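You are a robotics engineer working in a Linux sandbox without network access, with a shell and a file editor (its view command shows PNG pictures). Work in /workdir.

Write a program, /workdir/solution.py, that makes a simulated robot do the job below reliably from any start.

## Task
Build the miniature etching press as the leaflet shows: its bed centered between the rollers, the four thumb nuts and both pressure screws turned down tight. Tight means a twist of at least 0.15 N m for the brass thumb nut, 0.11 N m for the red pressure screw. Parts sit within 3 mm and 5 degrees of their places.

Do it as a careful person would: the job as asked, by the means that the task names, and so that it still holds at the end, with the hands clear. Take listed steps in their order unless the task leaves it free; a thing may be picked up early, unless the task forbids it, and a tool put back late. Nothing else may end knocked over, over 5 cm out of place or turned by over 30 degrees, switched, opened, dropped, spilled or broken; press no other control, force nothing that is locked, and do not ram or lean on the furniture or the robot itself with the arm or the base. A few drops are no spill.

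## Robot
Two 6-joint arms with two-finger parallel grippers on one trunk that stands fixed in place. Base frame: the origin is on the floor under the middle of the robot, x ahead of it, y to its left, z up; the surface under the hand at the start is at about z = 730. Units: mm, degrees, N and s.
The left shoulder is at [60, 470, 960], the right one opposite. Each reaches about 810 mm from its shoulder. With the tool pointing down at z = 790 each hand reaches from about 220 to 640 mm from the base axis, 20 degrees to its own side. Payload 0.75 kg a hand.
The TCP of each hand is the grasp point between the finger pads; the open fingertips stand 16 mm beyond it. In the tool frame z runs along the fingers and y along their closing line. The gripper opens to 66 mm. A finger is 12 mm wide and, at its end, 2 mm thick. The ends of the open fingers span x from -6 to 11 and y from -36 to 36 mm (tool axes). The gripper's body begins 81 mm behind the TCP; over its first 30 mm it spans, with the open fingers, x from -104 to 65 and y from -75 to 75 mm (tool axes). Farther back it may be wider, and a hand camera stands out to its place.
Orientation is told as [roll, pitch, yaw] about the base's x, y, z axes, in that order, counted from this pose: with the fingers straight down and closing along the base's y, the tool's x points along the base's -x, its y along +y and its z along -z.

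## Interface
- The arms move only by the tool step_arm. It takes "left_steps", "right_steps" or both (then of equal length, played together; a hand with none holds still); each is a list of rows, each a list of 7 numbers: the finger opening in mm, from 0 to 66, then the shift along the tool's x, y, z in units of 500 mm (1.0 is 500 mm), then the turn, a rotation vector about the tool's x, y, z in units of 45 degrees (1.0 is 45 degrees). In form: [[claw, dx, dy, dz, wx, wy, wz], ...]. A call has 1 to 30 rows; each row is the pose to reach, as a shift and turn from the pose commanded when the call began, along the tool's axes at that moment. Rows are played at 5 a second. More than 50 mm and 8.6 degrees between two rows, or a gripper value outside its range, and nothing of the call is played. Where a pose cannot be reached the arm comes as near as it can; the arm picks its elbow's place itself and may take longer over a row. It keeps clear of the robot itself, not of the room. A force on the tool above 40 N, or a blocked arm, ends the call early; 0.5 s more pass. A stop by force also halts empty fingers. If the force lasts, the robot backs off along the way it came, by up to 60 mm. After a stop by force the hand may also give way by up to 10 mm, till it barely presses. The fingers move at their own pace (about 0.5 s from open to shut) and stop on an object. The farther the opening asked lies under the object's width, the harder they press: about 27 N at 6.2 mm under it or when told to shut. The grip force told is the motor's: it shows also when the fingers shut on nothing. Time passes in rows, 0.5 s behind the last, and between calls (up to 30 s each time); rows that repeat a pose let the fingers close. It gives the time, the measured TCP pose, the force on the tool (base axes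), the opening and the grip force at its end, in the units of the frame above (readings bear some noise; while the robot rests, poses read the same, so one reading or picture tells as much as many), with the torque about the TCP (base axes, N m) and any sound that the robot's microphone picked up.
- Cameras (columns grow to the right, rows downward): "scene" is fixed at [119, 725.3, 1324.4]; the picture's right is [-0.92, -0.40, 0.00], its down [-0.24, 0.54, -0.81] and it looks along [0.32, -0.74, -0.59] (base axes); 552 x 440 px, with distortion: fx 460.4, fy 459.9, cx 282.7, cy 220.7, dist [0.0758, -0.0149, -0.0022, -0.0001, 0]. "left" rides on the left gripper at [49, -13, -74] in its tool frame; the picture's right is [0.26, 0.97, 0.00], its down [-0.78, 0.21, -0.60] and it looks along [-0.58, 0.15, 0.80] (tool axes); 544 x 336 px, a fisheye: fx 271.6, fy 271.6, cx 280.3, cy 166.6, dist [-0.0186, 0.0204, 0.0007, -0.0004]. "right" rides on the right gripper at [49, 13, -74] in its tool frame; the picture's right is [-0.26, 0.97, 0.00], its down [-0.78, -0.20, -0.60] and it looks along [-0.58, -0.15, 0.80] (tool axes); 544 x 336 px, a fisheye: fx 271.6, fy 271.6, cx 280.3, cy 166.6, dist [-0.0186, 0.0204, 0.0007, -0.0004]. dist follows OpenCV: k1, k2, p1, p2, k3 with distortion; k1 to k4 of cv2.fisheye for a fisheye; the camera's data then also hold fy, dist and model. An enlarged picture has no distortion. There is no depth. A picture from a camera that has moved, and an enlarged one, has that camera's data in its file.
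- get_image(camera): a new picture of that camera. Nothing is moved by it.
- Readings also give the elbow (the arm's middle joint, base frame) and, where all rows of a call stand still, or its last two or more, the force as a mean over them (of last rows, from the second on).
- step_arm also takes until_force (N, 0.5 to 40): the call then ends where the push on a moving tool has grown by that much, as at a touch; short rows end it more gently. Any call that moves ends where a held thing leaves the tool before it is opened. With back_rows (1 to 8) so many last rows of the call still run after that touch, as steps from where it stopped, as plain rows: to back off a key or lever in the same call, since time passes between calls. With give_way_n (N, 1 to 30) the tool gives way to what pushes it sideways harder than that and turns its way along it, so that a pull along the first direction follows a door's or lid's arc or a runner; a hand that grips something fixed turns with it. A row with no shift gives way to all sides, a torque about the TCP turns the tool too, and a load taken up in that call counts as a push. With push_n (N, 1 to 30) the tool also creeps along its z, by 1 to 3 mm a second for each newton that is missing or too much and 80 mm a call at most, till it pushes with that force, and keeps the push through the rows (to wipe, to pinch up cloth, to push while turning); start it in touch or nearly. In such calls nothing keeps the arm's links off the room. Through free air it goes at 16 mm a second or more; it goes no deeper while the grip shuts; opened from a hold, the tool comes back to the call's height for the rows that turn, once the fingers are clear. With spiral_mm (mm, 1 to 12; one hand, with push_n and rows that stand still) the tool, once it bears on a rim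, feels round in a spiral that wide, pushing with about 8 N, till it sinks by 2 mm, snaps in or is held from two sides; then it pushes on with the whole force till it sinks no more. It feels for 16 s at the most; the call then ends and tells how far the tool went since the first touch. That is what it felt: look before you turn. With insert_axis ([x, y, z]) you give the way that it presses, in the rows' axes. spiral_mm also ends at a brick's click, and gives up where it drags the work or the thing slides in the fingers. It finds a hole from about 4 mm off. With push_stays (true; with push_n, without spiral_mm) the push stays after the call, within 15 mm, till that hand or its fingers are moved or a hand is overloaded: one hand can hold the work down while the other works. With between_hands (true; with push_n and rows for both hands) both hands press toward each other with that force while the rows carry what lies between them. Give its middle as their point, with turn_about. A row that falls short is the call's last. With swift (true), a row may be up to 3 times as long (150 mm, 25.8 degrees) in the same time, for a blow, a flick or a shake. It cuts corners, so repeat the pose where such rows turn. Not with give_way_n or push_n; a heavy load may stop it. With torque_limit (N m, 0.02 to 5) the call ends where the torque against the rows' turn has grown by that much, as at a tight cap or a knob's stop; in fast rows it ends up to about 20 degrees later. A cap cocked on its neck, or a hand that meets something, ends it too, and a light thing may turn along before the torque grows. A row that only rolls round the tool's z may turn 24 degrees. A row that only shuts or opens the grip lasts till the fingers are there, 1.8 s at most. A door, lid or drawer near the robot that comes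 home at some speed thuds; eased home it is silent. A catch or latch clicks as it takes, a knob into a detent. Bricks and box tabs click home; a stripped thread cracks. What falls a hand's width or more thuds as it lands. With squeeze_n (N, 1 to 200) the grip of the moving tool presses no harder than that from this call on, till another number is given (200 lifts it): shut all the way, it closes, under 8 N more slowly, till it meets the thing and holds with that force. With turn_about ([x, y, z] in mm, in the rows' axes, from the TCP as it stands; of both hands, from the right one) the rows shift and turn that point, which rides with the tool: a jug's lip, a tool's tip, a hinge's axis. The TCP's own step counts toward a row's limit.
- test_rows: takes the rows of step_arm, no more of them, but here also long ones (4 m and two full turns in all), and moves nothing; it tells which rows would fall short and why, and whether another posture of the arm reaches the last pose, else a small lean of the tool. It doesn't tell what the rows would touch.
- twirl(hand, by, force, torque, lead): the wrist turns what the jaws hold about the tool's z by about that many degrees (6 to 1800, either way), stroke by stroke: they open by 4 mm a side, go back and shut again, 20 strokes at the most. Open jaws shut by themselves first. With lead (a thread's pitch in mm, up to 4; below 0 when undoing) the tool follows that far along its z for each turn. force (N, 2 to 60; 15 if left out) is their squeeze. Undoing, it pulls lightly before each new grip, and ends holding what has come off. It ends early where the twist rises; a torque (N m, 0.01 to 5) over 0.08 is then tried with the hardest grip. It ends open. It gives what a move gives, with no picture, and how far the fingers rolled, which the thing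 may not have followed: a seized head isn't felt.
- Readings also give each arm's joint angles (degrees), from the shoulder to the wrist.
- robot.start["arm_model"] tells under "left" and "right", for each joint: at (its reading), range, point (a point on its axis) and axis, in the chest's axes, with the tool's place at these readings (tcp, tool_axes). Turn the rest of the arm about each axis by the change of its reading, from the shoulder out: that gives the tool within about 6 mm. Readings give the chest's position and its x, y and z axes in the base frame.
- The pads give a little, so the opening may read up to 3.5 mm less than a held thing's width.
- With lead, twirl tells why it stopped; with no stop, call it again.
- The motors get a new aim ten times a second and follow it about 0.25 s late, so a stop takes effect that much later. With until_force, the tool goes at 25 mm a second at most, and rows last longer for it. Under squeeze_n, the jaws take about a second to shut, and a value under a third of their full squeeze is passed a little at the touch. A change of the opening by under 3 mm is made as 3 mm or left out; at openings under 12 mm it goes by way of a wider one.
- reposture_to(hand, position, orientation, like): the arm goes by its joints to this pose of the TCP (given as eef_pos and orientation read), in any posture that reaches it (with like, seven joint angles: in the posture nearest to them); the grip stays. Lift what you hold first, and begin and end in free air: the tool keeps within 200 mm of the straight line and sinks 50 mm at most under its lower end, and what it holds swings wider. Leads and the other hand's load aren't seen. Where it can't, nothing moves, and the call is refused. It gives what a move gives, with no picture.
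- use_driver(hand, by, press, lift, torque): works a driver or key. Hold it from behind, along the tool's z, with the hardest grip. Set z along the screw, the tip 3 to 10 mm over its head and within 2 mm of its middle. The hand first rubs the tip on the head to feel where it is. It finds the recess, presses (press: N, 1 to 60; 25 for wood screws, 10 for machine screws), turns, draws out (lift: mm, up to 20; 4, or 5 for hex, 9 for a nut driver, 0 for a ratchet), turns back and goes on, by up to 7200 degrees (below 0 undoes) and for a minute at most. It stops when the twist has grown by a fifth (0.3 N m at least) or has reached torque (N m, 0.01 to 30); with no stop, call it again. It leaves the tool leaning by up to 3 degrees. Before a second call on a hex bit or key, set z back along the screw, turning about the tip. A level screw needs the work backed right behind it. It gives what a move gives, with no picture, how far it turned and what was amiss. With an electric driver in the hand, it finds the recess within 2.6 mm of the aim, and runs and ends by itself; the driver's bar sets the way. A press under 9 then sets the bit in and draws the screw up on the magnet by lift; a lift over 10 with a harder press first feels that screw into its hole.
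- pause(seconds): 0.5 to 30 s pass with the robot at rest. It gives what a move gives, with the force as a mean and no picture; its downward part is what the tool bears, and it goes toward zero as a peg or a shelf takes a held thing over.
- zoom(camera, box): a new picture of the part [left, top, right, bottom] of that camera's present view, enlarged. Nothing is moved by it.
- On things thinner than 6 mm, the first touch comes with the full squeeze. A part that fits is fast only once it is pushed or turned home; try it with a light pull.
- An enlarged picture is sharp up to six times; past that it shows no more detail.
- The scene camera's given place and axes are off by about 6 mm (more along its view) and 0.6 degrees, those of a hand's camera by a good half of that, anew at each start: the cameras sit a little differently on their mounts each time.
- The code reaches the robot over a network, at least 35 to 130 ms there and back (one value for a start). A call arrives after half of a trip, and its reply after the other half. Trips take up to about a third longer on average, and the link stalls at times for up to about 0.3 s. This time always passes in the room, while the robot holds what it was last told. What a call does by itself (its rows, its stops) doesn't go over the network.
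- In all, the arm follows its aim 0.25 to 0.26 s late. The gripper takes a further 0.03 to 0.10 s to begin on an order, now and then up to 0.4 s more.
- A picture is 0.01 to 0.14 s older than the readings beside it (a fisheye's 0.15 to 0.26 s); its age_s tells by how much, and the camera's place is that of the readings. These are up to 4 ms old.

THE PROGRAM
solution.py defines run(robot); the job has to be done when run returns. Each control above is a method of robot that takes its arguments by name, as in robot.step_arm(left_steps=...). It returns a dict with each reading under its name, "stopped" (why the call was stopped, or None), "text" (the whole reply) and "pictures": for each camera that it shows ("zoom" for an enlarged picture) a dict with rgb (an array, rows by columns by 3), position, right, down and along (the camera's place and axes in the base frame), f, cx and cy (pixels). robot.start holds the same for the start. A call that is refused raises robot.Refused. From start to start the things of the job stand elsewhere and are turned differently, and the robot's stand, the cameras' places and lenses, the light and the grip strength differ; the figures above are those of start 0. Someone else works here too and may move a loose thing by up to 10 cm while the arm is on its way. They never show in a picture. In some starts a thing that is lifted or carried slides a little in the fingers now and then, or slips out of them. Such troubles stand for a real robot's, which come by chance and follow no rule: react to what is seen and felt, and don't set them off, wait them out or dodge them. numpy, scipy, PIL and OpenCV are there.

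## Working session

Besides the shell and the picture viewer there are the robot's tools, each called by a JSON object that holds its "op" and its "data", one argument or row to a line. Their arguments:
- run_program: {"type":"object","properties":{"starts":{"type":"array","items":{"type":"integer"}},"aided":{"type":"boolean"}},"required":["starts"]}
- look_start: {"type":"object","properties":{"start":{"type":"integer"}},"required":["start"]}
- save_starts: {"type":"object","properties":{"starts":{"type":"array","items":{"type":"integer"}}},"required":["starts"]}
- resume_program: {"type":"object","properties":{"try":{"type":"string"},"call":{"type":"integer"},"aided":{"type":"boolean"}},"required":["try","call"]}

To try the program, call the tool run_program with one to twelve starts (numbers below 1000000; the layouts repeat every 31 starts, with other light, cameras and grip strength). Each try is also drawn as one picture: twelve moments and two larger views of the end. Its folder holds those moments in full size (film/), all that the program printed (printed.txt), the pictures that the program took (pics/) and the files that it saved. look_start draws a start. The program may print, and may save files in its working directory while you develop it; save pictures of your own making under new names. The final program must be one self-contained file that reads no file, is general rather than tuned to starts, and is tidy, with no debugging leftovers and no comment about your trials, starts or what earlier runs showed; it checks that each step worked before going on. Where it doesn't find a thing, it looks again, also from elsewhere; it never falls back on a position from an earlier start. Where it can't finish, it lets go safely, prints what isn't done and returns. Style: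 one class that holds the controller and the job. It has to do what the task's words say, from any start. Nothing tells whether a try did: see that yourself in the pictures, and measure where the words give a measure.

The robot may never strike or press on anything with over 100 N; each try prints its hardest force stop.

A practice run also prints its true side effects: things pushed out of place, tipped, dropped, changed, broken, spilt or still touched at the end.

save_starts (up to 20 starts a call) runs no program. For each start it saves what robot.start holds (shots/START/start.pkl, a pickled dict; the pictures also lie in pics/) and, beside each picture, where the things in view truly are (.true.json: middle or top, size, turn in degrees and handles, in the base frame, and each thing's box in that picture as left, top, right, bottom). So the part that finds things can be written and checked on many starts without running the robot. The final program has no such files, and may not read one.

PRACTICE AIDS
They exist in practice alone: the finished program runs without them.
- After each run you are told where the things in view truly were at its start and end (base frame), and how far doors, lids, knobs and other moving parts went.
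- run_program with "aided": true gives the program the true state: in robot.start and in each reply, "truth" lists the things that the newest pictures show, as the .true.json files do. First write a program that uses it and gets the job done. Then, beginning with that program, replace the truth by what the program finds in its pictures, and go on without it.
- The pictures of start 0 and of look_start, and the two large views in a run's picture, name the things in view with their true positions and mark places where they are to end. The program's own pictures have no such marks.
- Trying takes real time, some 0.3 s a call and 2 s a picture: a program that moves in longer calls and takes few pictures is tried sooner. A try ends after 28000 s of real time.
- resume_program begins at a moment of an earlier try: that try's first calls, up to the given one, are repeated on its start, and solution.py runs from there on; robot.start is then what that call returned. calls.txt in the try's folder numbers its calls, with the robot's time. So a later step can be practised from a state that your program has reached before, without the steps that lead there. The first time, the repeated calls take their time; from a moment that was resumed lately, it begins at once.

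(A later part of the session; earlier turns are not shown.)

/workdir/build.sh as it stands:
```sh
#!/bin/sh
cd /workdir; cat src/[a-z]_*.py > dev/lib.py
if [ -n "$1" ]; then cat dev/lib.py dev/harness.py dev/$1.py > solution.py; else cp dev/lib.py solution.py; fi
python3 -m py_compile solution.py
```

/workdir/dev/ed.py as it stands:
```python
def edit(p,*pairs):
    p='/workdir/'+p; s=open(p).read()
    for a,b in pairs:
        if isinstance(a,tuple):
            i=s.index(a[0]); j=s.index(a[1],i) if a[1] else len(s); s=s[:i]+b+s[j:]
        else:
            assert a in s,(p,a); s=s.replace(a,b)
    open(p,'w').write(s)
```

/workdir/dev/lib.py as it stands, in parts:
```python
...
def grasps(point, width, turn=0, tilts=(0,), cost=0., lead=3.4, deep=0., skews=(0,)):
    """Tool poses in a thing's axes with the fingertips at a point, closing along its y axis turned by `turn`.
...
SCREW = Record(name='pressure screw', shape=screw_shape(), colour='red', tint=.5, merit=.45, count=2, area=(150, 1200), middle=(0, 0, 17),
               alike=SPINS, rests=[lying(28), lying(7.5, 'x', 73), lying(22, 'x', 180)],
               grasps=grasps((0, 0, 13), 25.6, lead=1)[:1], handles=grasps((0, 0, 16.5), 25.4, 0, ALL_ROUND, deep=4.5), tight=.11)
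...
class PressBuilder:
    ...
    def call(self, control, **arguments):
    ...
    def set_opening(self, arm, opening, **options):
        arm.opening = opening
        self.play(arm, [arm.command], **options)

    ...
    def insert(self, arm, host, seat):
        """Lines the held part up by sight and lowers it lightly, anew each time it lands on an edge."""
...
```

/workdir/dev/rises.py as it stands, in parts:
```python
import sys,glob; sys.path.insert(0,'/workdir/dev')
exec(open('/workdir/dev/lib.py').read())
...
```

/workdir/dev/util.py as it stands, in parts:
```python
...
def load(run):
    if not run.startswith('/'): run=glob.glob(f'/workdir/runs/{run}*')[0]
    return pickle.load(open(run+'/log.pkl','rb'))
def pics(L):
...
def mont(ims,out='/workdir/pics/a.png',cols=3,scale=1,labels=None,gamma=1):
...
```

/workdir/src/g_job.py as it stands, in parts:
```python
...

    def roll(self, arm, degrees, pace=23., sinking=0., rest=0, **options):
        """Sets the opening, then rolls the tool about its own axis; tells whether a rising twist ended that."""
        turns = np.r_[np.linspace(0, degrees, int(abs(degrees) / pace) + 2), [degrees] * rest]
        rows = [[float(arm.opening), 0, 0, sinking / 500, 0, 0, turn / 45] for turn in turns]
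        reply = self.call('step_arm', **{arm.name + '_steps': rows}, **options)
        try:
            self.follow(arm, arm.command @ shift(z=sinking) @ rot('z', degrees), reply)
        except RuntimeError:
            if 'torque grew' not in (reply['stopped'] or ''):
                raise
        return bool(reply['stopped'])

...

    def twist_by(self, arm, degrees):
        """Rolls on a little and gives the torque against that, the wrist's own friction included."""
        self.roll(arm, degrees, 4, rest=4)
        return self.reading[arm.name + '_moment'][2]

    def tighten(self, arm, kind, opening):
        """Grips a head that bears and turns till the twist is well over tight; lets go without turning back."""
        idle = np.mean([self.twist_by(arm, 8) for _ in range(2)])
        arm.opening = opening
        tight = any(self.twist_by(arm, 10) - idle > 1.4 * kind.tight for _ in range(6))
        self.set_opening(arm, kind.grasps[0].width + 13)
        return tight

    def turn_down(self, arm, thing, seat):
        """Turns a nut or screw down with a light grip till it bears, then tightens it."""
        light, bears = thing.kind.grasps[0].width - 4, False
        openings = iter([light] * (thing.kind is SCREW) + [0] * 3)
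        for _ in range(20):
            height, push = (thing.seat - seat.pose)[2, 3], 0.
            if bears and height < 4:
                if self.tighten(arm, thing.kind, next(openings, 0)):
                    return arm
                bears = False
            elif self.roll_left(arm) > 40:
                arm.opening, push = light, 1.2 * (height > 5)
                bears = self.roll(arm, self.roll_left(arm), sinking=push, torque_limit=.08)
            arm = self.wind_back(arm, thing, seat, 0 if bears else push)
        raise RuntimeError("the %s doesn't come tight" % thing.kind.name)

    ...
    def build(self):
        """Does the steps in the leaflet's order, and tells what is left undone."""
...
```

```bash
cd /workdir; grep  "roll [0-9]\{1,2\} \|TRUTH\|FAILED\|SOUND\|torque grew\|^seated" runs/036_start5/notes.txt | cut -c1-150 | sed 's/np.float64//'
```

```text
597 roll 298 op 16 () 0.08 t 848 tip [ 30.05 -43.66  96.58] left 27 F [1.0, 1.4, 1.2] Mz -0.17 w 18.8 15.5 stopped in row 14 (right hand): the torque 
600 roll 8 op 33 (4,)  t 854 tip [ 30.15 -44.08  96.59] left 293 F [0.7, 0.1, 0.5] Mz 0.08 w 32.8 0.1 
TRUTH 0.08 [([285.0, -3.0, 829.0], -2.0), ([345.0, 1.0, 829.0], -27.0)]
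602 roll 8 op 33 (4,)  t 856 tip [ 30.06 -43.53  96.28] left 285 F [2.4, 3.8, 0.2] Mz 0.11 w 32.8 0.2 
TRUTH 0.11 [([285.0, -3.0, 829.0], -2.0), ([345.0, 1.0, 829.0], -27.0)]
604 roll 10 op 0 (4,)  t 859 tip [ 29.84 -41.94  96.28] left 276 F [2.0, 2.6, 0.0] Mz 0.33 w 18.3 32.6 
TRUTH 0.33 [([285.0, -3.0, 829.0], -2.0), ([345.0, 0.0, 829.0], -30.0)]
TRUTH open [([285.0, -3.0, 829.0], -2.0), ([345.0, 0.0, 829.0], -30.0)]
608 roll 8 op 33 (4,)  t 862 tip [ 28.74 -43.23  96.57] left 267 F [-3.1, -4.2, -0.9] Mz 0.09 w 32.2 0.0 
TRUTH 0.09 [([285.0, -3.0, 829.0], -2.0), ([345.0, 0.0, 829.0], -30.0)]
610 roll 4 op 17 (4,)  t 865 tip [ 28.56 -42.34  96.85] left 264 F [-3.9, -4.7, 0.4] Mz 0.2 w 19.4 9.5 
TRUTH 0.20 [([285.0, -4.0, 829.0], -2.0), ([345.0, 0.0, 829.0], -30.0)]
612 roll 4 op 17 (4,)  t 867 tip [ 28.68 -42.34  96.76] left 259 F [0.2, 1.1, 0.2] Mz 0.17 w 19.4 10.1 
TRUTH 0.17 [([285.0, -4.0, 829.0], -2.0), ([345.0, 0.0, 829.0], -30.0)]
614 roll 4 op 17 (4,)  t 869 tip [ 28.69 -42.31  96.66] left 255 F [-1.2, -2.1, -0.5] Mz 0.15 w 19.4 9.5 
TRUTH 0.15 [([285.0, -4.0, 829.0], -2.0), ([345.0, 0.0, 829.0], -30.0)]
616 roll 4 op 17 (4,)  t 871 tip [ 28.38 -42.1   96.75] left 251 F [-3.8, -3.7, -0.7] Mz 0.15 w 19.1 8.6 
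TRUTH 0.15 [([285.0, -4.0, 829.0], -2.0), ([345.0, 0.0, 829.0], -30.0)]
619 roll 8 op 33 (4,)  t 874 tip [ 28.92 -42.75  95.5 ] left 243 F [4.8, 8.2, 0.0] Mz 0.13 w 32.2 0.0 
TRUTH 0.13 [([285.0, -4.0, 829.0], -2.0), ([345.0, 0.0, 829.0], -30.0)]
621 roll 4 op 0 (4,)  t 877 tip [ 29.24 -42.75  95.51] left 239 F [-0.1, -0.6, 0.4] Mz 0.34 w 18.0 32.5 
TRUTH 0.34 [([285.0, -4.0, 829.0], -2.0), ([345.0, 0.0, 829.0], -31.0)]
623 roll 4 op 0 (4,)  t 879 tip [ 29.45 -42.95  95.52] left 236 F [-3.6, -7.1, 0.2] Mz 0.33 w 18.3 33.0 
TRUTH 0.33 [([285.0, -4.0, 829.0], -2.0), ([345.0, 0.0, 829.0], -32.0)]
625 roll 4 op 0 (4,)  t 881 tip [ 30.04 -43.39  95.52] left 232 F [-2.2, -2.9, 0.6] Mz 0.38 w 18.3 32.9 
TRUTH 0.38 [([285.0, -4.0, 829.0], -2.0), ([345.0, 0.0, 829.0], -33.0)]
627 roll 4 op 0 (4,)  t 883 tip [ 30.21 -44.15  95.53] left 228 F [-4.9, -9.8, 0.2] Mz 0.25 w 18.6 33.1 
TRUTH 0.25 [([285.0, -4.0, 829.0], -2.0), ([345.0, 0.0, 829.0], -33.0)]
seated thumb nut 0.9316728338678794 0.575354315804776 [ 0.53 -0.65  0.42 -0.28 -0.5   0.  ]
687 roll 299 op 22 () 0.08 t 1004 tip [ -0.65 -41.45 111.39] left 78 F [3.8, 8.0, 1.8] Mz -0.26 w 24.9 16.4 stopped in row 12 (right hand): the torque
690 roll 8 op 39 (4,)  t 1010 tip [  0.55 -41.08 111.43] left 294 F [1.8, 2.2, -0.2] Mz 0.13 w 38.6 0.0 
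TRUTH 0.13 [([314.0, -2.0, 831.0], -23.0)]
692 roll 8 op 39 (4,)  t 1012 tip [ -0.01 -41.82 112.21] left 286 F [-2.4, -4.9, -0.4] Mz 0.07 w 38.6 0.0 
TRUTH 0.07 [([314.0, -2.0, 831.0], -23.0)]
694 roll 10 op 22 (4,)  t 1015 tip [ -0.6  -41.06 112.3 ] left 276 F [-4.6, -5.6, -0.4] Mz 0.33 w 24.6 15.7 
TRUTH 0.33 [([314.0, -2.0, 831.0], -26.0)]
TRUTH open [([314.0, -2.0, 831.0], -25.0)]
698 roll 8 op 39 (4,)  t 1018 tip [ -0.47 -40.84 112.31] left 267 F [-0.9, -2.6, -0.9] Mz 0.11 w 38.6 0.1 
TRUTH 0.11 [([314.0, -2.0, 831.0], -25.0)]
700 roll 4 op 23 (4,)  t 1020 tip [ -0.2  -41.27 112.31] left 264 F [1.0, -1.1, 0.4] Mz 0.23 w 24.9 10.0 
TRUTH 0.23 [([314.0, -2.0, 831.0], -26.0)]
702 roll 4 op 23 (4,)  t 1023 tip [ -0.18 -41.4  112.32] left 260 F [-2.7, -5.6, -0.5] Mz 0.16 w 24.9 9.2 
TRUTH 0.16 [([314.0, -2.0, 831.0], -26.0)]
704 roll 4 op 23 (4,)  t 1025 tip [  0.19 -41.5  112.21] left 256 F [-0.3, -1.5, 0.6] Mz 0.22 w 24.9 9.6 
TRUTH 0.22 [([314.0, -2.0, 831.0], -26.0)]
706 roll 4 op 23 (4,)  t 1027 tip [ -0.   -41.51 112.21] left 252 F [0.4, -1.3, -0.1] Mz 0.31 w 24.9 9.3 
TRUTH 0.31 [([314.0, -2.0, 831.0], -26.0)]
709 roll 8 op 39 (4,)  t 1030 tip [ -0.   -42.02 111.63] left 243 F [1.8, 3.2, 0.0] Mz 0.09 w 38.9 0.0 
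TRUTH 0.09 [([314.0, -2.0, 831.0], -25.0)]
711 roll 4 op 22 (4,)  t 1033 tip [ -0.52 -41.67 111.61] left 240 F [-0.5, -0.3, 0.1] Mz 0.28 w 24.6 14.8 
TRUTH 0.28 [([314.0, -2.0, 831.0], -26.0)]
713 roll 4 op 22 (4,)  t 1035 tip [ -0.08 -42.   111.64] left 236 F [-0.3, -3.0, 1.1] Mz 0.23 w 24.6 15.1 
TRUTH 0.23 [([314.0, -2.0, 831.0], -26.0)]
715 roll 4 op 22 (4,)  t 1037 tip [ -0.51 -41.76 111.61] left 232 F [5.2, 6.8, 2.8] Mz 0.3 w 24.6 14.7 
TRUTH 0.30 [([314.0, -2.0, 831.0], -26.0)]
717 roll 4 op 22 (4,)  t 1039 tip [ -0.5  -41.77 111.62] left 228 F [-0.3, -0.4, 0.0] Mz 0.4 w 24.9 15.5 
TRUTH 0.40 [([314.0, -2.0, 831.0], -26.0)]
seated pressure screw 2.2451982426913752 0.06888290927495501 [-0.23  0.33  2.21  0.07  0.02 -0.  ]
```

```bash
cd /workdir; cat > /tmp/e.py <<'E'
exec(open('dev/ed.py').read())
edit('src/g_job.py',
 (('    def roll(self','        try:'),'''    def roll(self, arm, degrees, pace=23., sinking=0., **options):
        """Sets the opening, then rolls the tool about its own axis; tells whether a rising twist ended that."""
        turns = np.linspace(0, degrees, int(abs(degrees) / pace) + 2)
        rows = [[float(arm.opening), 0, 0, sinking / 500, 0, 0, turn / 45] for turn in turns]
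        reply = self.call('step_arm', **{arm.name + '_steps': rows}, **options)
'''),
 (('    def twist_by','    def turn_down'),'''    def twist_by(self, arm, degrees):
        """Rolls on a little and gives the torque against that, the wrist's own friction included."""
        self.roll(arm, degrees, 4)
        return self.reading[arm.name + '_moment'][2]

    def tighten(self, arm, kind, opening):
        """Turns a head on till the fingers slip on it, and tells whether that twist was enough.

        No torque stop is used here, since the hand swings back after one and would loosen the thread.
        """
        idle, twists = np.mean([self.twist_by(arm, 6) for _ in range(3)]), []
        arm.opening = opening
        for _ in range(15):
            against = self.twist_by(arm, 6) - idle
            if twists or against > .08:
                twists.append(against)
            if len(twists) == 4:
                break
        self.set_opening(arm, kind.grasps[0].width + 13)
        return len(twists) == 4 and np.mean(twists[1:]) > 1.15 * kind.tight

'''),
 ("openings = iter([light] * (thing.kind is SCREW) + [0] * 3)","openings = iter([light - .5] * 2 * (thing.kind is SCREW))"))
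E
python3 /tmp/e.py; ./build.sh full
```

```text
(no output)
```

{"op": "run_program", "data": {
  "starts": [0,1,4,5,9,16]
}}

```text
start 0: the program ran to its end; ended at 1157 s after 1151 calls; force stops 0; side effects: ep seat0 on the floor; picture: runs/037_start0/film.png
truly, at the start (base frame, mm): handwheel roller middle [567.0, -182.0, 755.0], turned -78.0 degrees; miniature press bed middle [525.0, 153.0, 734.0], turned -96.0 degrees; plain steel roller middle [631.0, -158.0, 755.0], turned -78.0 degrees; brass lower bearing middle [387.0, -50.0, 739.0], turned -52.0 degrees; black upper bearing middle [461.0, 235.0, 741.0], turned 49.0 degrees; press bridge middle [509.0, 373.0, 736.0], turned 41.0 degrees; brass lower bearing middle [623.0, 229.0, 739.0], turned 142.0 degrees; black upper bearing middle [547.0, 237.0, 741.0], turned -111.0 degrees; press bridge middle [367.0, 377.0, 736.0], turned -75.0 degrees; brass thumb nut middle [458.0, -87.0, 737.0], turned -87.0 degrees; brass thumb nut middle [347.0, -114.0, 737.0], turned -63.0 degrees; red pressure screw middle [482.0, -220.0, 758.0], turned -107.0 degrees; brass thumb nut middle [387.0, -219.0, 737.0], turned -67.0 degrees; brass thumb nut middle [333.0, -214.0, 737.0], turned -107.0 degrees; red pressure screw middle [467.0, -270.0, 758.0], turned -107.0 degrees; screw block middle [475.0, -245.0, 741.0], turned -107.0 degrees
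truly, at the end (base frame, mm): handwheel roller middle [567.0, -182.0, 755.0], turned -78.0 degrees; miniature press bed middle [525.0, 153.0, 734.0], turned -96.0 degrees; plain steel roller middle [631.0, -158.0, 755.0], turned -78.0 degrees; brass lower bearing middle [361.0, -161.0, 9.0], turned -104.0 degrees; black upper bearing middle [461.0, 235.0, 741.0], turned 49.0 degrees; press bridge middle [509.0, 373.0, 736.0], turned 41.0 degrees; brass lower bearing middle [328.0, -54.0, 756.0], turned -85.0 degrees; black upper bearing middle [547.0, 237.0, 741.0], turned -111.0 degrees; press bridge middle [367.0, 377.0, 736.0], turned -75.0 degrees; brass thumb nut middle [458.0, -87.0, 737.0], turned -87.0 degrees; brass thumb nut middle [347.0, -114.0, 737.0], turned -63.0 degrees; red pressure screw middle [482.0, -220.0, 758.0], turned -107.0 degrees; brass thumb nut middle [387.0, -219.0, 737.0], turned -67.0 degrees; brass thumb nut middle [333.0, -214.0, 737.0], turned -107.0 degrees; red pressure screw middle [467.0, -270.0, 758.0], turned -107.0 degrees; screw block middle [475.0, -245.0, 741.0], turned -107.0 degrees
101 once more: the lower bearing is not where it was
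506 once more: a lower bearing can't be found
601 once more: a lower bearing can't be found
697 once more: a lower bearing can't be found
937 once more: a lower bearing can't be found
1040 once more: a lower bearing can't be found
1145 once more: a lower bearing can't be found
Stopped: a lower bearing can't be found. Not done: put in a lower bearing; put in a handwheel roller; put in a bed; put in a plain roller; put in a upper bearing; put in a upper bearing; put in a bridge; put in a bridge; turn down a thumb nut; turn down a thumb nut; turn down a thumb nut; turn down a thumb nut; turn down a pressure screw; turn down a pressure screw.

start 1: the program ran to its end; ended at 680 s after 549 calls; force stops 0; side effects: ep shoe1 is still touched; picture: runs/037_start1/film.png
truly, at the start (base frame, mm): handwheel roller middle [582.0, -178.0, 755.0], turned -82.0 degrees; miniature press bed middle [537.0, 205.0, 734.0], turned -84.0 degrees; plain steel roller middle [648.0, -158.0, 755.0], turned -82.0 degrees; brass lower bearing middle [529.0, 379.0, 739.0], turned -123.0 degrees; black upper bearing middle [406.0, 282.0, 741.0], turned -50.0 degrees; press bridge middle [560.0, 136.0, 736.0], turned -88.0 degrees; brass lower bearing middle [387.0, 208.0, 739.0], turned 127.0 degrees; black upper bearing middle [739.0, 252.0, 741.0], turned 33.0 degrees; press bridge middle [659.0, 422.0, 736.0], turned -19.0 degrees; brass thumb nut middle [429.0, -98.0, 737.0], turned -74.0 degrees; brass thumb nut middle [388.0, -21.0, 737.0], turned -91.0 degrees; red pressure screw middle [490.0, -243.0, 758.0], turned -95.0 degrees; brass thumb nut middle [371.0, -202.0, 737.0], turned -99.0 degrees; brass thumb nut middle [503.0, -137.0, 737.0],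 turned -103.0 degrees; red pressure screw middle [485.0, -294.0, 758.0], turned -95.0 degrees; miniature press frame middle [515.0, 30.0, 782.0], turned -90.0 degrees
truly, at the end (base frame, mm): handwheel roller middle [313.0, -29.0, 759.0], turned -88.0 degrees; miniature press bed middle [312.0, -20.0, 776.0], turned -88.0 degrees; press bridge middle [560.0, 136.0, 736.0], turned -88.0 degrees; black upper bearing middle [740.0, 256.0, 955.0], turned 54.0 degrees; press bridge middle [659.0, 422.0, 736.0], turned -19.0 degrees; brass thumb nut middle [429.0, -98.0, 737.0], turned -74.0 degrees; brass thumb nut middle [463.0, -479.0, 737.0], turned -142.0 degrees; red pressure screw middle [490.0, -243.0, 758.0], turned -95.0 degrees; brass thumb nut middle [371.0, -202.0, 737.0], turned -99.0 degrees; brass thumb nut middle [503.0, -137.0, 737.0], turned -103.0 degrees; red pressure screw middle [485.0, -294.0, 758.0], turned -95.0 degrees; screw block middle [488.0, -269.0, 741.0], turned -95.0 degrees; leaflet middle [826.0, -64.0, 863.0], turned -89.0 degrees; layout card middle [1041.0, 30.0, 863.0], turned 90.0 degrees
324 once more: the bed is not where it was
426 once more: the plain roller isn't down in its place
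523 once more: it found no way there; nothing moved
525 once more: it found no way there; nothing moved
527 once more: it found no way there; nothing moved
529 once more: it found no way there; nothing moved
531 once more: it found no way there; nothing moved
533 once more: it found no way there; nothing moved
Stopped: it found no way there; nothing moved. Not done: put in a upper bearing; put in a bridge; put in a bridge; turn down a thumb nut; turn down a thumb nut; turn down a thumb nut; turn down a thumb nut; turn down a pressure screw; turn down a pressure screw.
534 once more: it found no way there; nothing moved
536 once more: it found no way there; nothing moved
537 once more: it found no way there; nothing moved
The left hand is not clear: it found no way there; nothing moved.

start 4: the program ran to its end; ended at 1155 s after 1224 calls; force stops 0; side effects: none; picture: runs/037_start4/film.png
truly, at the start (base frame, mm): handwheel roller middle [406.0, -129.0, 755.0], turned -123.0 degrees; miniature press bed middle [385.0, 214.0, 734.0], turned -59.0 degrees; plain steel roller middle [469.0, -157.0, 755.0], turned -123.0 degrees; brass lower bearing middle [368.0, 325.0, 739.0], turned -176.0 degrees; black upper bearing middle [525.0, 357.0, 741.0], turned 113.0 degrees; press bridge middle [229.0, 309.0, 736.0], turned 101.0 degrees; brass lower bearing middle [563.0, 248.0, 739.0], turned 159.0 degrees; black upper bearing middle [268.0, 374.0, 741.0], turned 120.0 degrees; press bridge middle [562.0, 87.0, 736.0], turned -3.0 degrees; brass thumb nut middle [227.0, -67.0, 737.0], turned -114.0 degrees; brass thumb nut middle [312.0, -106.0, 737.0], turned 97.0 degrees; red pressure screw middle [458.0, -303.0, 758.0], turned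 -118.0 degrees; brass thumb nut middle [258.0, -143.0, 737.0], turned -107.0 degrees; brass thumb nut middle [209.0, -239.0, 737.0], turned -91.0 degrees; red pressure screw middle [433.0, -349.0, 758.0], turned -118.0 degrees; roller rest middle [441.0, -137.0, 743.0], turned -123.0 degrees
truly, at the end (base frame, mm): handwheel roller middle [406.0, -129.0, 755.0], turned -123.0 degrees; miniature press bed middle [385.0, 214.0, 734.0], turned -59.0 degrees; plain steel roller middle [469.0, -157.0, 755.0], turned -123.0 degrees; brass lower bearing middle [276.0, 36.0, 757.0], turned -85.0 degrees; black upper bearing middle [525.0, 357.0, 741.0], turned 113.0 degrees; press bridge middle [229.0, 309.0, 736.0], turned 101.0 degrees; brass lower bearing middle [282.0, -48.0, 757.0], turned -86.0 degrees; black upper bearing middle [268.0, 374.0, 741.0], turned 120.0 degrees; press bridge middle [562.0, 87.0, 736.0], turned -3.0 degrees; brass thumb nut middle [397.0, -477.0, 737.0], turned -71.0 degrees; brass thumb nut middle [312.0, -106.0, 737.0], turned 97.0 degrees; red pressure screw middle [458.0, -303.0, 758.0], turned -118.0 degrees; brass thumb nut middle [258.0, -143.0, 737.0], turned -107.0 degrees; brass thumb nut middle [209.0, -239.0, 737.0], turned -91.0 degrees; red pressure screw middle [433.0, -349.0, 758.0], turned -118.0 degrees; screw block middle [445.0, -326.0, 741.0], turned -118.0 degrees
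467 once more: a handwheel roller can't be found
598 once more: a handwheel roller can't be found
724 once more: a handwheel roller can't be found
975 once more: a handwheel roller can't be found
1095 once more: a handwheel roller can't be found
1218 once more: a handwheel roller can't be found
Stopped: a handwheel roller can't be found. Not done: put in a handwheel roller; put in a bed; put in a plain roller; put in a upper bearing; put in a upper bearing; put in a bridge; put in a bridge; turn down a thumb nut; turn down a thumb nut; turn down a thumb nut; turn down a thumb nut; turn down a pressure screw; turn down a pressure screw.

start 5: the program ran to its end; ended at 1793 s after 1158 calls; force stops 0; side effects: none; picture: runs/037_start5/film.png
truly, at the start (base frame, mm): handwheel roller middle [513.0, -127.0, 755.0], turned -85.0 degrees; miniature press bed middle [485.0, 263.0, 734.0], turned -87.0 degrees; plain steel roller middle [580.0, -111.0, 755.0], turned -85.0 degrees; brass lower bearing middle [320.0, 248.0, 739.0], turned -75.0 degrees; black upper bearing middle [315.0, 191.0, 741.0], turned 168.0 degrees; press bridge middle [462.0, 406.0, 736.0], turned -91.0 degrees; brass lower bearing middle [716.0, 293.0, 739.0], turned -24.0 degrees; black upper bearing middle [268.0, 264.0, 741.0], turned 30.0 degrees; press bridge middle [573.0, 346.0, 736.0], turned 120.0 degrees; brass thumb nut middle [363.0, -53.0, 737.0], turned -129.0 degrees; brass thumb nut middle [283.0, -79.0, 737.0], turned -77.0 degrees; red pressure screw middle [434.0, -236.0, 758.0], turned -99.0 degrees; brass thumb nut middle [324.0, -166.0, 737.0], turned -5.0 degrees; brass thumb nut middle [366.0, -112.0, 737.0], turned -97.0 degrees; red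 pressure screw middle [426.0, -288.0, 758.0], turned -99.0 degrees; screw block middle [430.0, -262.0, 741.0], turned -99.0 degrees
truly, at the end (base frame, mm): handwheel roller middle [311.0, -19.0, 760.0], turned -83.0 degrees; miniature press bed middle [312.0, -10.0, 777.0], turned -83.0 degrees; plain steel roller middle [311.0, -9.0, 794.0], turned -83.0 degrees; black upper bearing middle [316.0, -52.0, 797.0], turned -83.0 degrees; press bridge middle [306.0, 32.0, 818.0], turned -83.0 degrees; brass lower bearing middle [306.0, 32.0, 757.0], turned 97.0 degrees; black upper bearing middle [306.0, 32.0, 797.0], turned 97.0 degrees; press bridge middle [316.0, -52.0, 818.0], turned 97.0 degrees; brass thumb nut middle [346.0, -48.0, 829.0], turned -66.0 degrees; brass thumb nut middle [286.0, -55.0, 829.0], turned -90.0 degrees; red pressure screw middle [306.0, 32.0, 831.0], turned 142.0 degrees; brass thumb nut middle [276.0, 28.0, 829.0], turned -110.0 degrees; brass thumb nut middle [336.0, 35.0, 829.0], turned 57.0 degrees; red pressure screw middle [316.0, -52.0, 831.0], turned -22.0 degrees; screw block middle [431.0, -262.0, 741.0], turned -98.0 degrees
337 once more: the handwheel roller is not where it was
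621 once more: the upper bearing doesn't go in

start 9: the program ran to its end; ended at 744 s after 618 calls; force stops 0; side effects: none; picture: runs/037_start9/film.png
truly, at the start (base frame, mm): handwheel roller middle [575.0, -199.0, 755.0], turned -95.0 degrees; miniature press bed middle [503.0, 173.0, 734.0], turned -84.0 degrees; plain steel roller middle [644.0, -195.0, 755.0], turned -95.0 degrees; brass lower bearing middle [482.0, -65.0, 739.0], turned -39.0 degrees; black upper bearing middle [355.0, 284.0, 741.0], turned 112.0 degrees; press bridge middle [354.0, 102.0, 736.0], turned -171.0 degrees; brass lower bearing middle [510.0, 390.0, 739.0], turned -86.0 degrees; black upper bearing middle [675.0, 348.0, 741.0], turned 135.0 degrees; press bridge middle [564.0, 312.0, 736.0], turned -85.0 degrees; brass thumb nut middle [320.0, -57.0, 737.0], turned -110.0 degrees; brass thumb nut middle [444.0, -134.0, 737.0], turned -75.0 degrees; red pressure screw middle [508.0, -169.0, 739.0], turned 11.0 degrees; brass thumb nut middle [397.0, -149.0, 737.0], turned -108.0 degrees; brass thumb nut middle [386.0, -283.0, 737.0], turned -63.0 degrees; red pressure screw middle [497.0, -254.0, 758.0], turned -101.0 degrees; miniature press frame middle [515.0, 30.0, 782.0], turned -90.0 degrees
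truly, at the end (base frame, mm): handwheel roller middle [319.0, -22.0, 759.0], turned -87.0 degrees; miniature press bed middle [319.0, -12.0, 776.0], turned 93.0 degrees; plain steel roller middle [641.0, -196.0, 755.0], turned -96.0 degrees; brass lower bearing middle [321.0, -54.0, 756.0], turned -87.0 degrees; black upper bearing middle [355.0, 284.0, 741.0], turned 112.0 degrees; press bridge middle [471.0, 467.0, 736.0], turned -90.0 degrees; brass lower bearing middle [317.0, 31.0, 756.0], turned -87.0 degrees; black upper bearing middle [675.0, 348.0, 741.0], turned 135.0 degrees; press bridge middle [564.0, 312.0, 736.0], turned -85.0 degrees; brass thumb nut middle [478.0, -356.0, 737.0], turned 176.0 degrees; brass thumb nut middle [444.0, -134.0, 737.0], turned -75.0 degrees; red pressure screw middle [508.0, -169.0, 739.0], turned 11.0 degrees; brass thumb nut middle [397.0, -149.0, 737.0], turned -108.0 degrees; brass thumb nut middle [386.0, -283.0, 737.0], turned -63.0 degrees; red pressure screw middle [497.0, -254.0, 758.0], turned -101.0 degrees; screw block middle [502.0, -229.0, 741.0], turned -101.0 degrees
474 once more: the plain roller is not where it was
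493 once more: the plain roller is not where it was
512 once more: the plain roller is not where it was
573 once more: the plain roller is not where it was
592 once more: the plain roller is not where it was
611 once more: the plain roller is not where it was
Stopped: the plain roller is not where it was. Not done: put in a plain roller; put in a upper bearing; put in a upper bearing; put in a bridge; put in a bridge; turn down a thumb nut; turn down a thumb nut; turn down a thumb nut; turn down a thumb nut; turn down a pressure screw; turn down a pressure screw.

start 16: the program ran to its end; ended at 1717 s after 1147 calls; force stops 0; side effects: none; picture: runs/037_start16/film.png
truly, at the start (base frame, mm): handwheel roller middle [495.0, -195.0, 755.0], turned -77.0 degrees; miniature press bed middle [563.0, 165.0, 734.0], turned 33.0 degrees; plain steel roller middle [559.0, -170.0, 755.0], turned -77.0 degrees; brass lower bearing middle [361.0, -58.0, 739.0], turned 11.0 degrees; black upper bearing middle [638.0, 311.0, 741.0], turned -79.0 degrees; press bridge middle [385.0, -110.0, 736.0], turned 97.0 degrees; brass lower bearing middle [442.0, 264.0, 739.0], turned 7.0 degrees; black upper bearing middle [443.0, 132.0, 741.0], turned -60.0 degrees; press bridge middle [490.0, 380.0, 736.0], turned 67.0 degrees; brass thumb nut middle [318.0, -47.0, 737.0], turned -127.0 degrees; brass thumb nut middle [389.0, -152.0, 737.0], turned -95.0 degrees; red pressure screw middle [480.0, -336.0, 758.0], turned -96.0 degrees; brass thumb nut middle [319.0, -191.0, 737.0], turned -87.0 degrees; brass thumb nut middle [414.0, -208.0, 737.0], turned -118.0 degrees; red pressure screw middle [475.0, -388.0, 758.0], turned -96.0 degrees; screw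 block middle [478.0, -362.0, 741.0], turned -96.0 degrees
truly, at the end (base frame, mm): handwheel roller middle [315.0, -32.0, 759.0], turned -88.0 degrees; miniature press bed middle [314.0, -22.0, 776.0], turned 92.0 degrees; plain steel roller middle [315.0, -22.0, 793.0], turned -88.0 degrees; black upper bearing middle [313.0, 20.0, 796.0], turned -88.0 degrees; press bridge middle [316.0, -63.0, 817.0], turned 92.0 degrees; brass lower bearing middle [314.0, 20.0, 756.0], turned 92.0 degrees; black upper bearing middle [316.0, -64.0, 796.0], turned -88.0 degrees; press bridge middle [314.0, 20.0, 817.0], turned 92.0 degrees; brass thumb nut middle [346.0, -63.0, 828.0], turned -77.0 degrees; brass thumb nut middle [343.0, 21.0, 828.0], turned 57.0 degrees; red pressure screw middle [313.0, 20.0, 830.0], turned 162.0 degrees; brass thumb nut middle [283.0, 19.0, 827.0], turned 172.0 degrees; brass thumb nut middle [286.0, -65.0, 827.0], turned -100.0 degrees; red pressure screw middle [316.0, -63.0, 830.0], turned -25.0 degrees; screw block middle [478.0, -362.0, 741.0], turned -96.0 degrees; roller rest middle [525.0, -176.0, 743.0], turned -77.0 degrees
94 once more: the thumb nut is not where it was
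406 once more: the plain roller isn't down in its place
570 once more: the bridge is not where it was
911 once more: stopped in row 7 (right hand): the held thing left the tool; the commanded pose is now the measured one
940 once more: stopped in row 5 (right hand): the held thing left the tool; the commanded pose is now the measured one
```

```bash
cd /workdir; cat > dev/nt.sh <<'E'
#!/bin/sh
# notes of run $1 between calls $2 and $3 (brief unless $4)
awk -v a=$2 -v b=$3 '{n=($1+0>0)?$1+0:n} n>=a&&n<=b' runs/$1/notes.txt | if [ -z "$4" ]; then grep -v "absorb\|roll -"; else cat; fi | sed 's/np.float64//g; s/  */ /g' | cut -c1-${W:-190}
E
chmod +x dev/nt.sh; grep -h "MARK\|FAILED\|SOUND\|STOP\|^[0-9]* --" runs/037_start0/notes.txt | cut -c1-200 | head -40; dev/nt.sh 037_start0 92 175
```

```text
37 ==== MARK calibrate  t 35.9
95 ==== MARK survey  t 78.6
95 -- take right lower bearing [397.38 -47.86 739.  ] cost 0.0 tilt 0 t 78.6
101 !!!! FAILED RuntimeError('the lower bearing is not where it was') t 85.6 ['place_frame', 'bring_frame', 'relay', 'take', 'take', 'close_in']
104 -- move frame [-189.4   -0. ]
134 SOUND heard: thud
141 -- move frame [ -0. -44.]
162 ==== MARK place_frame  t 174.8
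258 -- take left lower bearing [630.95 233.04 739.  ] cost 2.2 tilt 10 t 271.0
273 -- aside lower bearing
378 -- take left lower bearing [437.24 480.55 739.  ] cost 1.5 tilt 10 t 401.0
391 -- insert left lower bearing [  0.  -42.   26.9] t 417.6
410 ==== MARK lay lower bearing t 443.1
506 !!!! FAILED RuntimeError("a lower bearing can't be found") t 539.6 ['lay', 'fetch']
601 !!!! FAILED RuntimeError("a lower bearing can't be found") t 632.6 ['lay', 'fetch']
697 !!!! FAILED RuntimeError("a lower bearing can't be found") t 726.0 ['lay', 'fetch']
937 !!!! FAILED RuntimeError("a lower bearing can't be found") t 947.6 ['lay', 'fetch']
1040 !!!! FAILED RuntimeError("a lower bearing can't be found") t 1048.6 ['lay', 'fetch']
1145 !!!! FAILED RuntimeError("a lower bearing can't be found") t 1150.4 ['lay', 'fetch']
1148 ==== MARK withdraw  t 1153.0
1151 ==== MARK withdraw  t 1157.1
92 see plain roller s0.70 n43 t0.53 b0.12 [-0.68 -0.74 -0.11 0.02 0. -0.01]
92 see plain roller s0.65 n44 t0.45 b0.11 [ 0.7 -0.3 -0.08 -0.01 0. 0. ]
95 ==== MARK survey t 78.6
95 -- take right lower bearing [397.38 -47.86 739. ] cost 0.0 tilt 0 t 78.6
98 see lower bearing s0.81 n528 t1.00 b0.00 [-6.42 -2.15 -4. -1.14 0.7 -0.41]
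100 hop err [-2.05 0.98 -0.73] [ 0.04 -0.12 -0.01] droop [ 0.26 0.39 0.68 -0.07 0.22 0.29]
101 !!!! FAILED RuntimeError('the lower bearing is not where it was') t 85.6 ['place_frame', 'bring_frame', 'relay', 'take', 'take', 'close_in']
104 rise 130 [ -0.08 -0.35 130.93]
104 -- move frame [-189.4 -0. ]
110 see frame s0.92 n486 t0.95 b0.00 [-0.75 -0.68 1.82 -0.01 0.38 -0.03]
111 hop err [ 4.07 0.93 -0.03] [-0.66 -0.26 -0.16] droop [-0.25 0.5 0.34 -0.26 -0.06 -0.02]
112 hop err [ 0.43 -0.09 0.74] [-0.11 -0.1 -0.63] droop [-0.27 0.44 0.38 -0.26 -0.13 0.35]
114 hop err [ 0.29 -0.74 0.26] [0.21 0.03 0.3 ] droop [-0.27 0.64 -0.06 -0.19 0.21 0.16]
116 sink 25.3 short -0.7 moved [ -0.43 0.77 -25.98] F [0.4, 0.2, 2.9]
134 SOUND heard: thud
140 rise 100 [ -1.4 -0.42 100.54]
141 see frame s0.89 n241 t0.90 b0.00 [-5.26 0.2 -1. 0.14 -0.51 27.29]
141 frame at [327.48 30.27 4.21]
141 -- move frame [ -0. -44.]
146 see frame s0.86 n778 t0.95 b0.00 [ 1.92 -0.98 0.27 -0.28 -0.7 -0.2 ]
147 hop err [3.68 0.02 2.24] [-0.61 -0.41 -0.3 ] droop [-0.27 0.31 0.21 -0.1 0.21 0.19]
148 hop err [ 0.42 -1.22 0.18] [-0.2 0.23 -0. ] droop [-0.14 0.38 -0.01 -0.7 0.26 0.88]
150 hop err [0.79 0.06 0.64] [-0.1 0.01 0.09] droop [-0.17 0.35 -0.06 -0.84 0.29 0.94]
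152 sink 25.6 short -1.3 moved [ -0.02 0.82 -26.94] F [1.1, 0.6, 4.1]
161 rise 100 [ -0.68 -0.8 100.23]
162 see frame s0.87 n800 t0.95 b0.00 [ 2.03 7.71 -0.02 0.12 -0.04 25.01]
162 frame at [331.06 -14.41 5.4 ]
162 ==== MARK place_frame t 174.8
```

View /workdir/runs/037_start0/film.png

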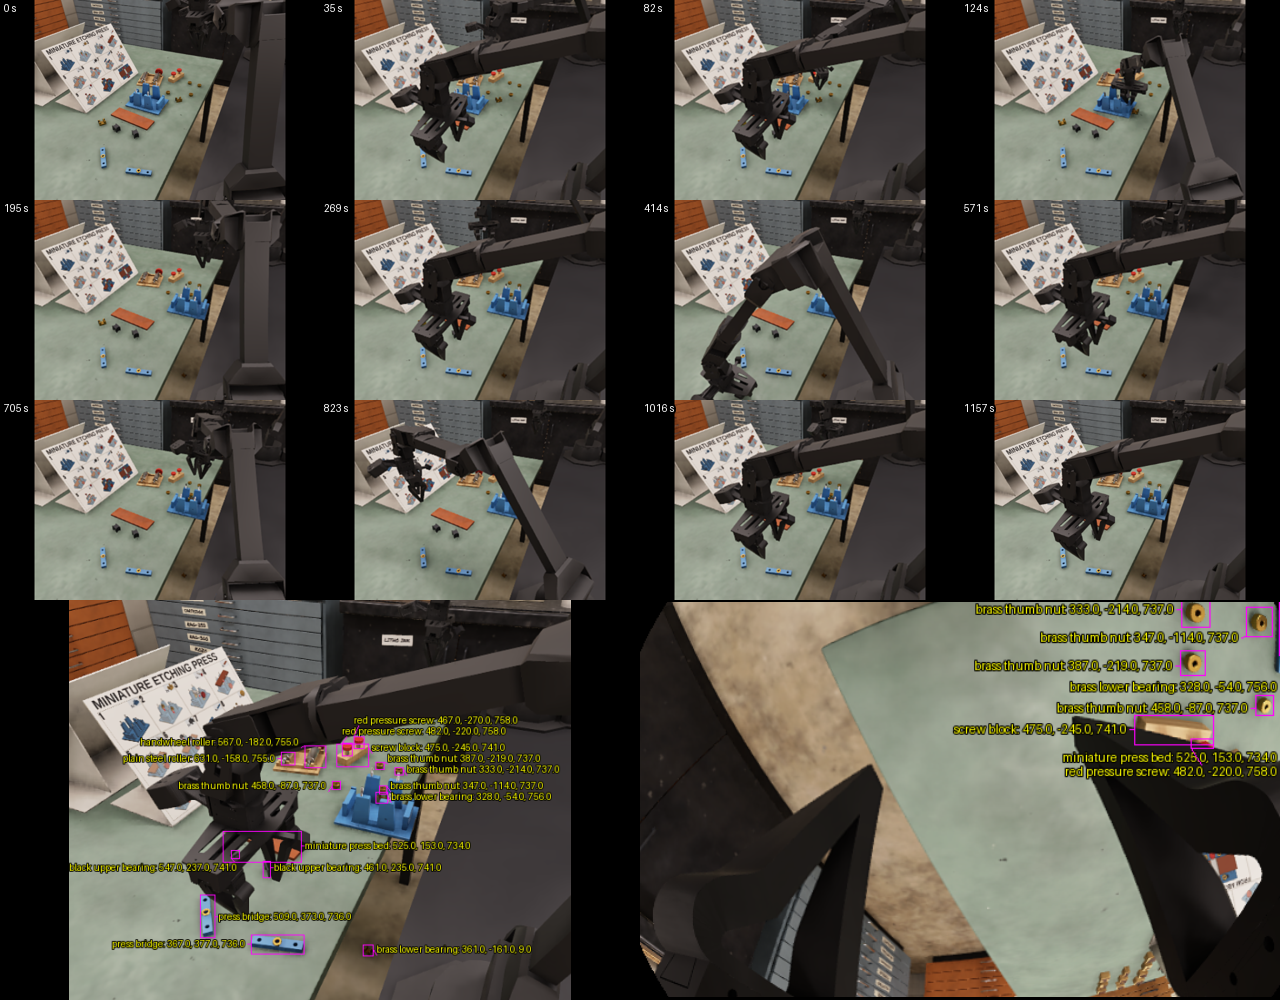

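```bash
cd /workdir; cat > dev/pp.py <<'E'
# pp.py run:n,n,n run:n ... -> pics/a.png (overlay if there is one, 'r' suffix = raw)
import sys,os; sys.path.insert(0,'/workdir/dev')
from util import *
ims=[];lab=[]
for a in sys.argv[1:]:
    run,ns=a.split(':'); P=None
    for n in ns.split(','):
        f=f'/workdir/runs/{run}/v{int(n.rstrip("r")):04d}.jpg'
        if not n.endswith('r') and os.path.exists(f): im=cv2.imread(f)[:,:,::-1].copy()
        else:
            k=int(n.rstrip('r')); P=P or load(run); im=(255*(pics([e for e in P if k-8<=e[0]<=k])[k]['rgb']/255.)**.75).astype(np.uint8)
        cv2.putText(im,run[-3:]+':'+n,(4,im.shape[0]-8),0,.7,(0,255,255),2); ims.append(im)
mont(ims,cols=int(os.environ.get('C',3)),scale=float(os.environ.get('S',.7)))
E
for s in 1 4 9 16 5; do echo == $s; grep -h "MARK\|FAILED\|SOUND\|STOP" runs/037_start$s/notes.txt | cut -c1-150 | head -32; done; python3 dev/pp.py 037_start0:98,99,101
```

```text
== 1
37 ==== MARK calibrate  t 38.2
96 ==== MARK survey  t 83.4
175 ==== MARK place_frame  t 196.7
212 ==== MARK lay lower bearing t 248.2
248 ==== MARK lay lower bearing t 296.2
290 ==== MARK lay handwheel roller t 352.7
324 !!!! FAILED RuntimeError('the bed is not where it was') t 401.0 ['lay', 'fetch', 'take', 'take', 'close_in']
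374 ==== MARK lay bed t 469.3
426 !!!! FAILED RuntimeError("the plain roller isn't down in its place") t 528.2 ['lay']
475 ==== MARK lay plain roller t 594.0
506 ==== MARK lay upper bearing t 635.3
523 !!!! FAILED Refused('it found no way there; nothing moved') t 663.5 ['lay', 'fetch', 'relay', 'put_aside', 'put_aside', 'travel', 'swing', 'repost
525 !!!! FAILED Refused('it found no way there; nothing moved') t 665.9 ['lay', 'fetch', 'put_aside', 'put_aside', 'travel', 'swing', 'reposture', 'ca
527 !!!! FAILED Refused('it found no way there; nothing moved') t 667.9 ['lay', 'fetch', 'put_aside', 'put_aside', 'travel', 'swing', 'reposture', 'ca
529 !!!! FAILED Refused('it found no way there; nothing moved') t 669.8 ['lay', 'fetch', 'put_aside', 'put_aside', 'travel', 'swing', 'reposture', 'ca
531 !!!! FAILED Refused('it found no way there; nothing moved') t 671.5 ['lay', 'fetch', 'put_aside', 'put_aside', 'travel', 'swing', 'reposture', 'ca
533 !!!! FAILED Refused('it found no way there; nothing moved') t 673.4 ['lay', 'fetch', 'put_aside', 'put_aside', 'travel', 'swing', 'reposture', 'ca
534 !!!! FAILED Refused('it found no way there; nothing moved') t 674.4 ['withdraw', 'put_aside', 'put_aside', 'travel', 'swing', 'reposture', 'call',
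536 !!!! FAILED Refused('it found no way there; nothing moved') t 676.1 ['withdraw', 'put_aside', 'put_aside', 'travel', 'swing', 'reposture', 'call',
537 !!!! FAILED Refused('it found no way there; nothing moved') t 677.1 ['withdraw', 'put_aside', 'put_aside', 'travel', 'swing', 'reposture', 'call',
540 ==== MARK withdraw  t 679.9
== 4
37 ==== MARK calibrate  t 36.5
166 ==== MARK survey  t 145.8
268 ==== MARK place_frame  t 295.6
300 ==== MARK lay lower bearing t 340.4
334 ==== MARK lay lower bearing t 385.9
467 !!!! FAILED RuntimeError("a handwheel roller can't be found") t 500.4 ['lay', 'fetch']
598 !!!! FAILED RuntimeError("a handwheel roller can't be found") t 612.6 ['lay', 'fetch']
724 !!!! FAILED RuntimeError("a handwheel roller can't be found") t 722.0 ['lay', 'fetch']
975 !!!! FAILED RuntimeError("a handwheel roller can't be found") t 934.1 ['lay', 'fetch']
1095 !!!! FAILED RuntimeError("a handwheel roller can't be found") t 1039.1 ['lay', 'fetch']
1218 !!!! FAILED RuntimeError("a handwheel roller can't be found") t 1147.7 ['lay', 'fetch']
1221 ==== MARK withdraw  t 1151.0
1224 ==== MARK withdraw  t 1155.1
== 9
37 ==== MARK calibrate  t 35.8
90 ==== MARK survey  t 77.2
248 ==== MARK place_frame  t 301.7
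287 ==== MARK lay lower bearing t 352.7
333 ==== MARK lay lower bearing t 412.4
373 ==== MARK lay handwheel roller t 458.9
467 ==== MARK lay bed t 585.7
474 !!!! FAILED RuntimeError('the plain roller is not where it was') t 594.1 ['lay', 'fetch', 'take', 'take', 'close_in']
493 !!!! FAILED RuntimeError('the plain roller is not where it was') t 615.1 ['lay', 'fetch', 'take', 'take', 'close_in']
512 !!!! FAILED RuntimeError('the plain roller is not where it was') t 637.2 ['lay', 'fetch', 'take', 'take', 'close_in']
573 !!!! FAILED RuntimeError('the plain roller is not where it was') t 690.1 ['lay', 'fetch', 'take', 'take', 'close_in']
592 !!!! FAILED RuntimeError('the plain roller is not where it was') t 712.1 ['lay', 'fetch', 'take', 'take', 'close_in']
611 !!!! FAILED RuntimeError('the plain roller is not where it was') t 733.4 ['lay', 'fetch', 'take', 'take', 'close_in']
614 ==== MARK withdraw  t 736.0
618 ==== MARK withdraw  t 744.0
== 16
37 ==== MARK calibrate  t 37.4
88 ==== MARK survey  t 81.7
94 !!!! FAILED RuntimeError('the thumb nut is not where it was') t 89.0 ['place_frame', 'bring_frame', 'relay', 'take', 'take', 'close_in']
182 ==== MARK place_frame  t 210.9
229 ==== MARK lay lower bearing t 278.6
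271 ==== MARK lay lower bearing t 337.4
314 ==== MARK lay handwheel roller t 394.4
348 ==== MARK lay bed t 443.9
406 !!!! FAILED RuntimeError("the plain roller isn't down in its place") t 510.4 ['lay']
447 ==== MARK lay plain roller t 559.6
483 ==== MARK lay upper bearing t 609.3
524 ==== MARK lay upper bearing t 668.8
561 ==== MARK lay bridge t 716.5
570 !!!! FAILED RuntimeError('the bridge is not where it was') t 727.5 ['lay', 'fetch', 'take', 'take', 'close_in']
610 ==== MARK lay bridge t 778.0
709 ==== MARK screw_on thumb nut t 947.8
788 ==== MARK screw_on thumb nut t 1090.4
850 ==== MARK screw_on thumb nut t 1212.1
911 !!!! FAILED RuntimeError('stopped in row 7 (right hand): the held thing left the tool; the commanded pose is now the measured one') t 1335.5 ['scr
940 !!!! FAILED RuntimeError('stopped in row 5 (right hand): the held thing left the tool; the commanded pose is now the measured one') t 1371.3 ['scr
969 ==== MARK screw_on thumb nut t 1406.9
1055 ==== MARK screw_on pressure screw t 1556.8
1141 ==== MARK screw_on pressure screw t 1710.0
1144 ==== MARK withdraw  t 1714.2
1147 ==== MARK withdraw  t 1717.1
== 5
37 ==== MARK calibrate  t 37.5
94 ==== MARK survey  t 86.8
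225 ==== MARK place_frame  t 281.7
266 ==== MARK lay lower bearing t 342.1
330 ==== MARK lay lower bearing t 433.7
337 !!!! FAILED RuntimeError('the handwheel roller is not where it was') t 443.2 ['lay', 'fetch', 'take', 'take', 'close_in']
389 ==== MARK lay handwheel roller t 507.8
452 ==== MARK lay bed t 594.7
496 ==== MARK lay plain roller t 646.2
538 ==== MARK lay upper bearing t 704.9
621 !!!! FAILED RuntimeError("the upper bearing doesn't go in") t 843.3 ['lay', 'insert', 'insert']
643 ==== MARK lay upper bearing t 870.9
679 ==== MARK lay bridge t 919.6
711 ==== MARK lay bridge t 960.4
796 ==== MARK screw_on thumb nut t 1115.3
875 ==== MARK screw_on thumb nut t 1261.7
935 ==== MARK screw_on thumb nut t 1382.5
996 ==== MARK screw_on thumb nut t 1502.0
1073 ==== MARK screw_on pressure screw t 1640.9
1152 ==== MARK screw_on pressure screw t 1785.2
1155 ==== MARK withdraw  t 1790.1
1158 ==== MARK withdraw  t 1792.7
```

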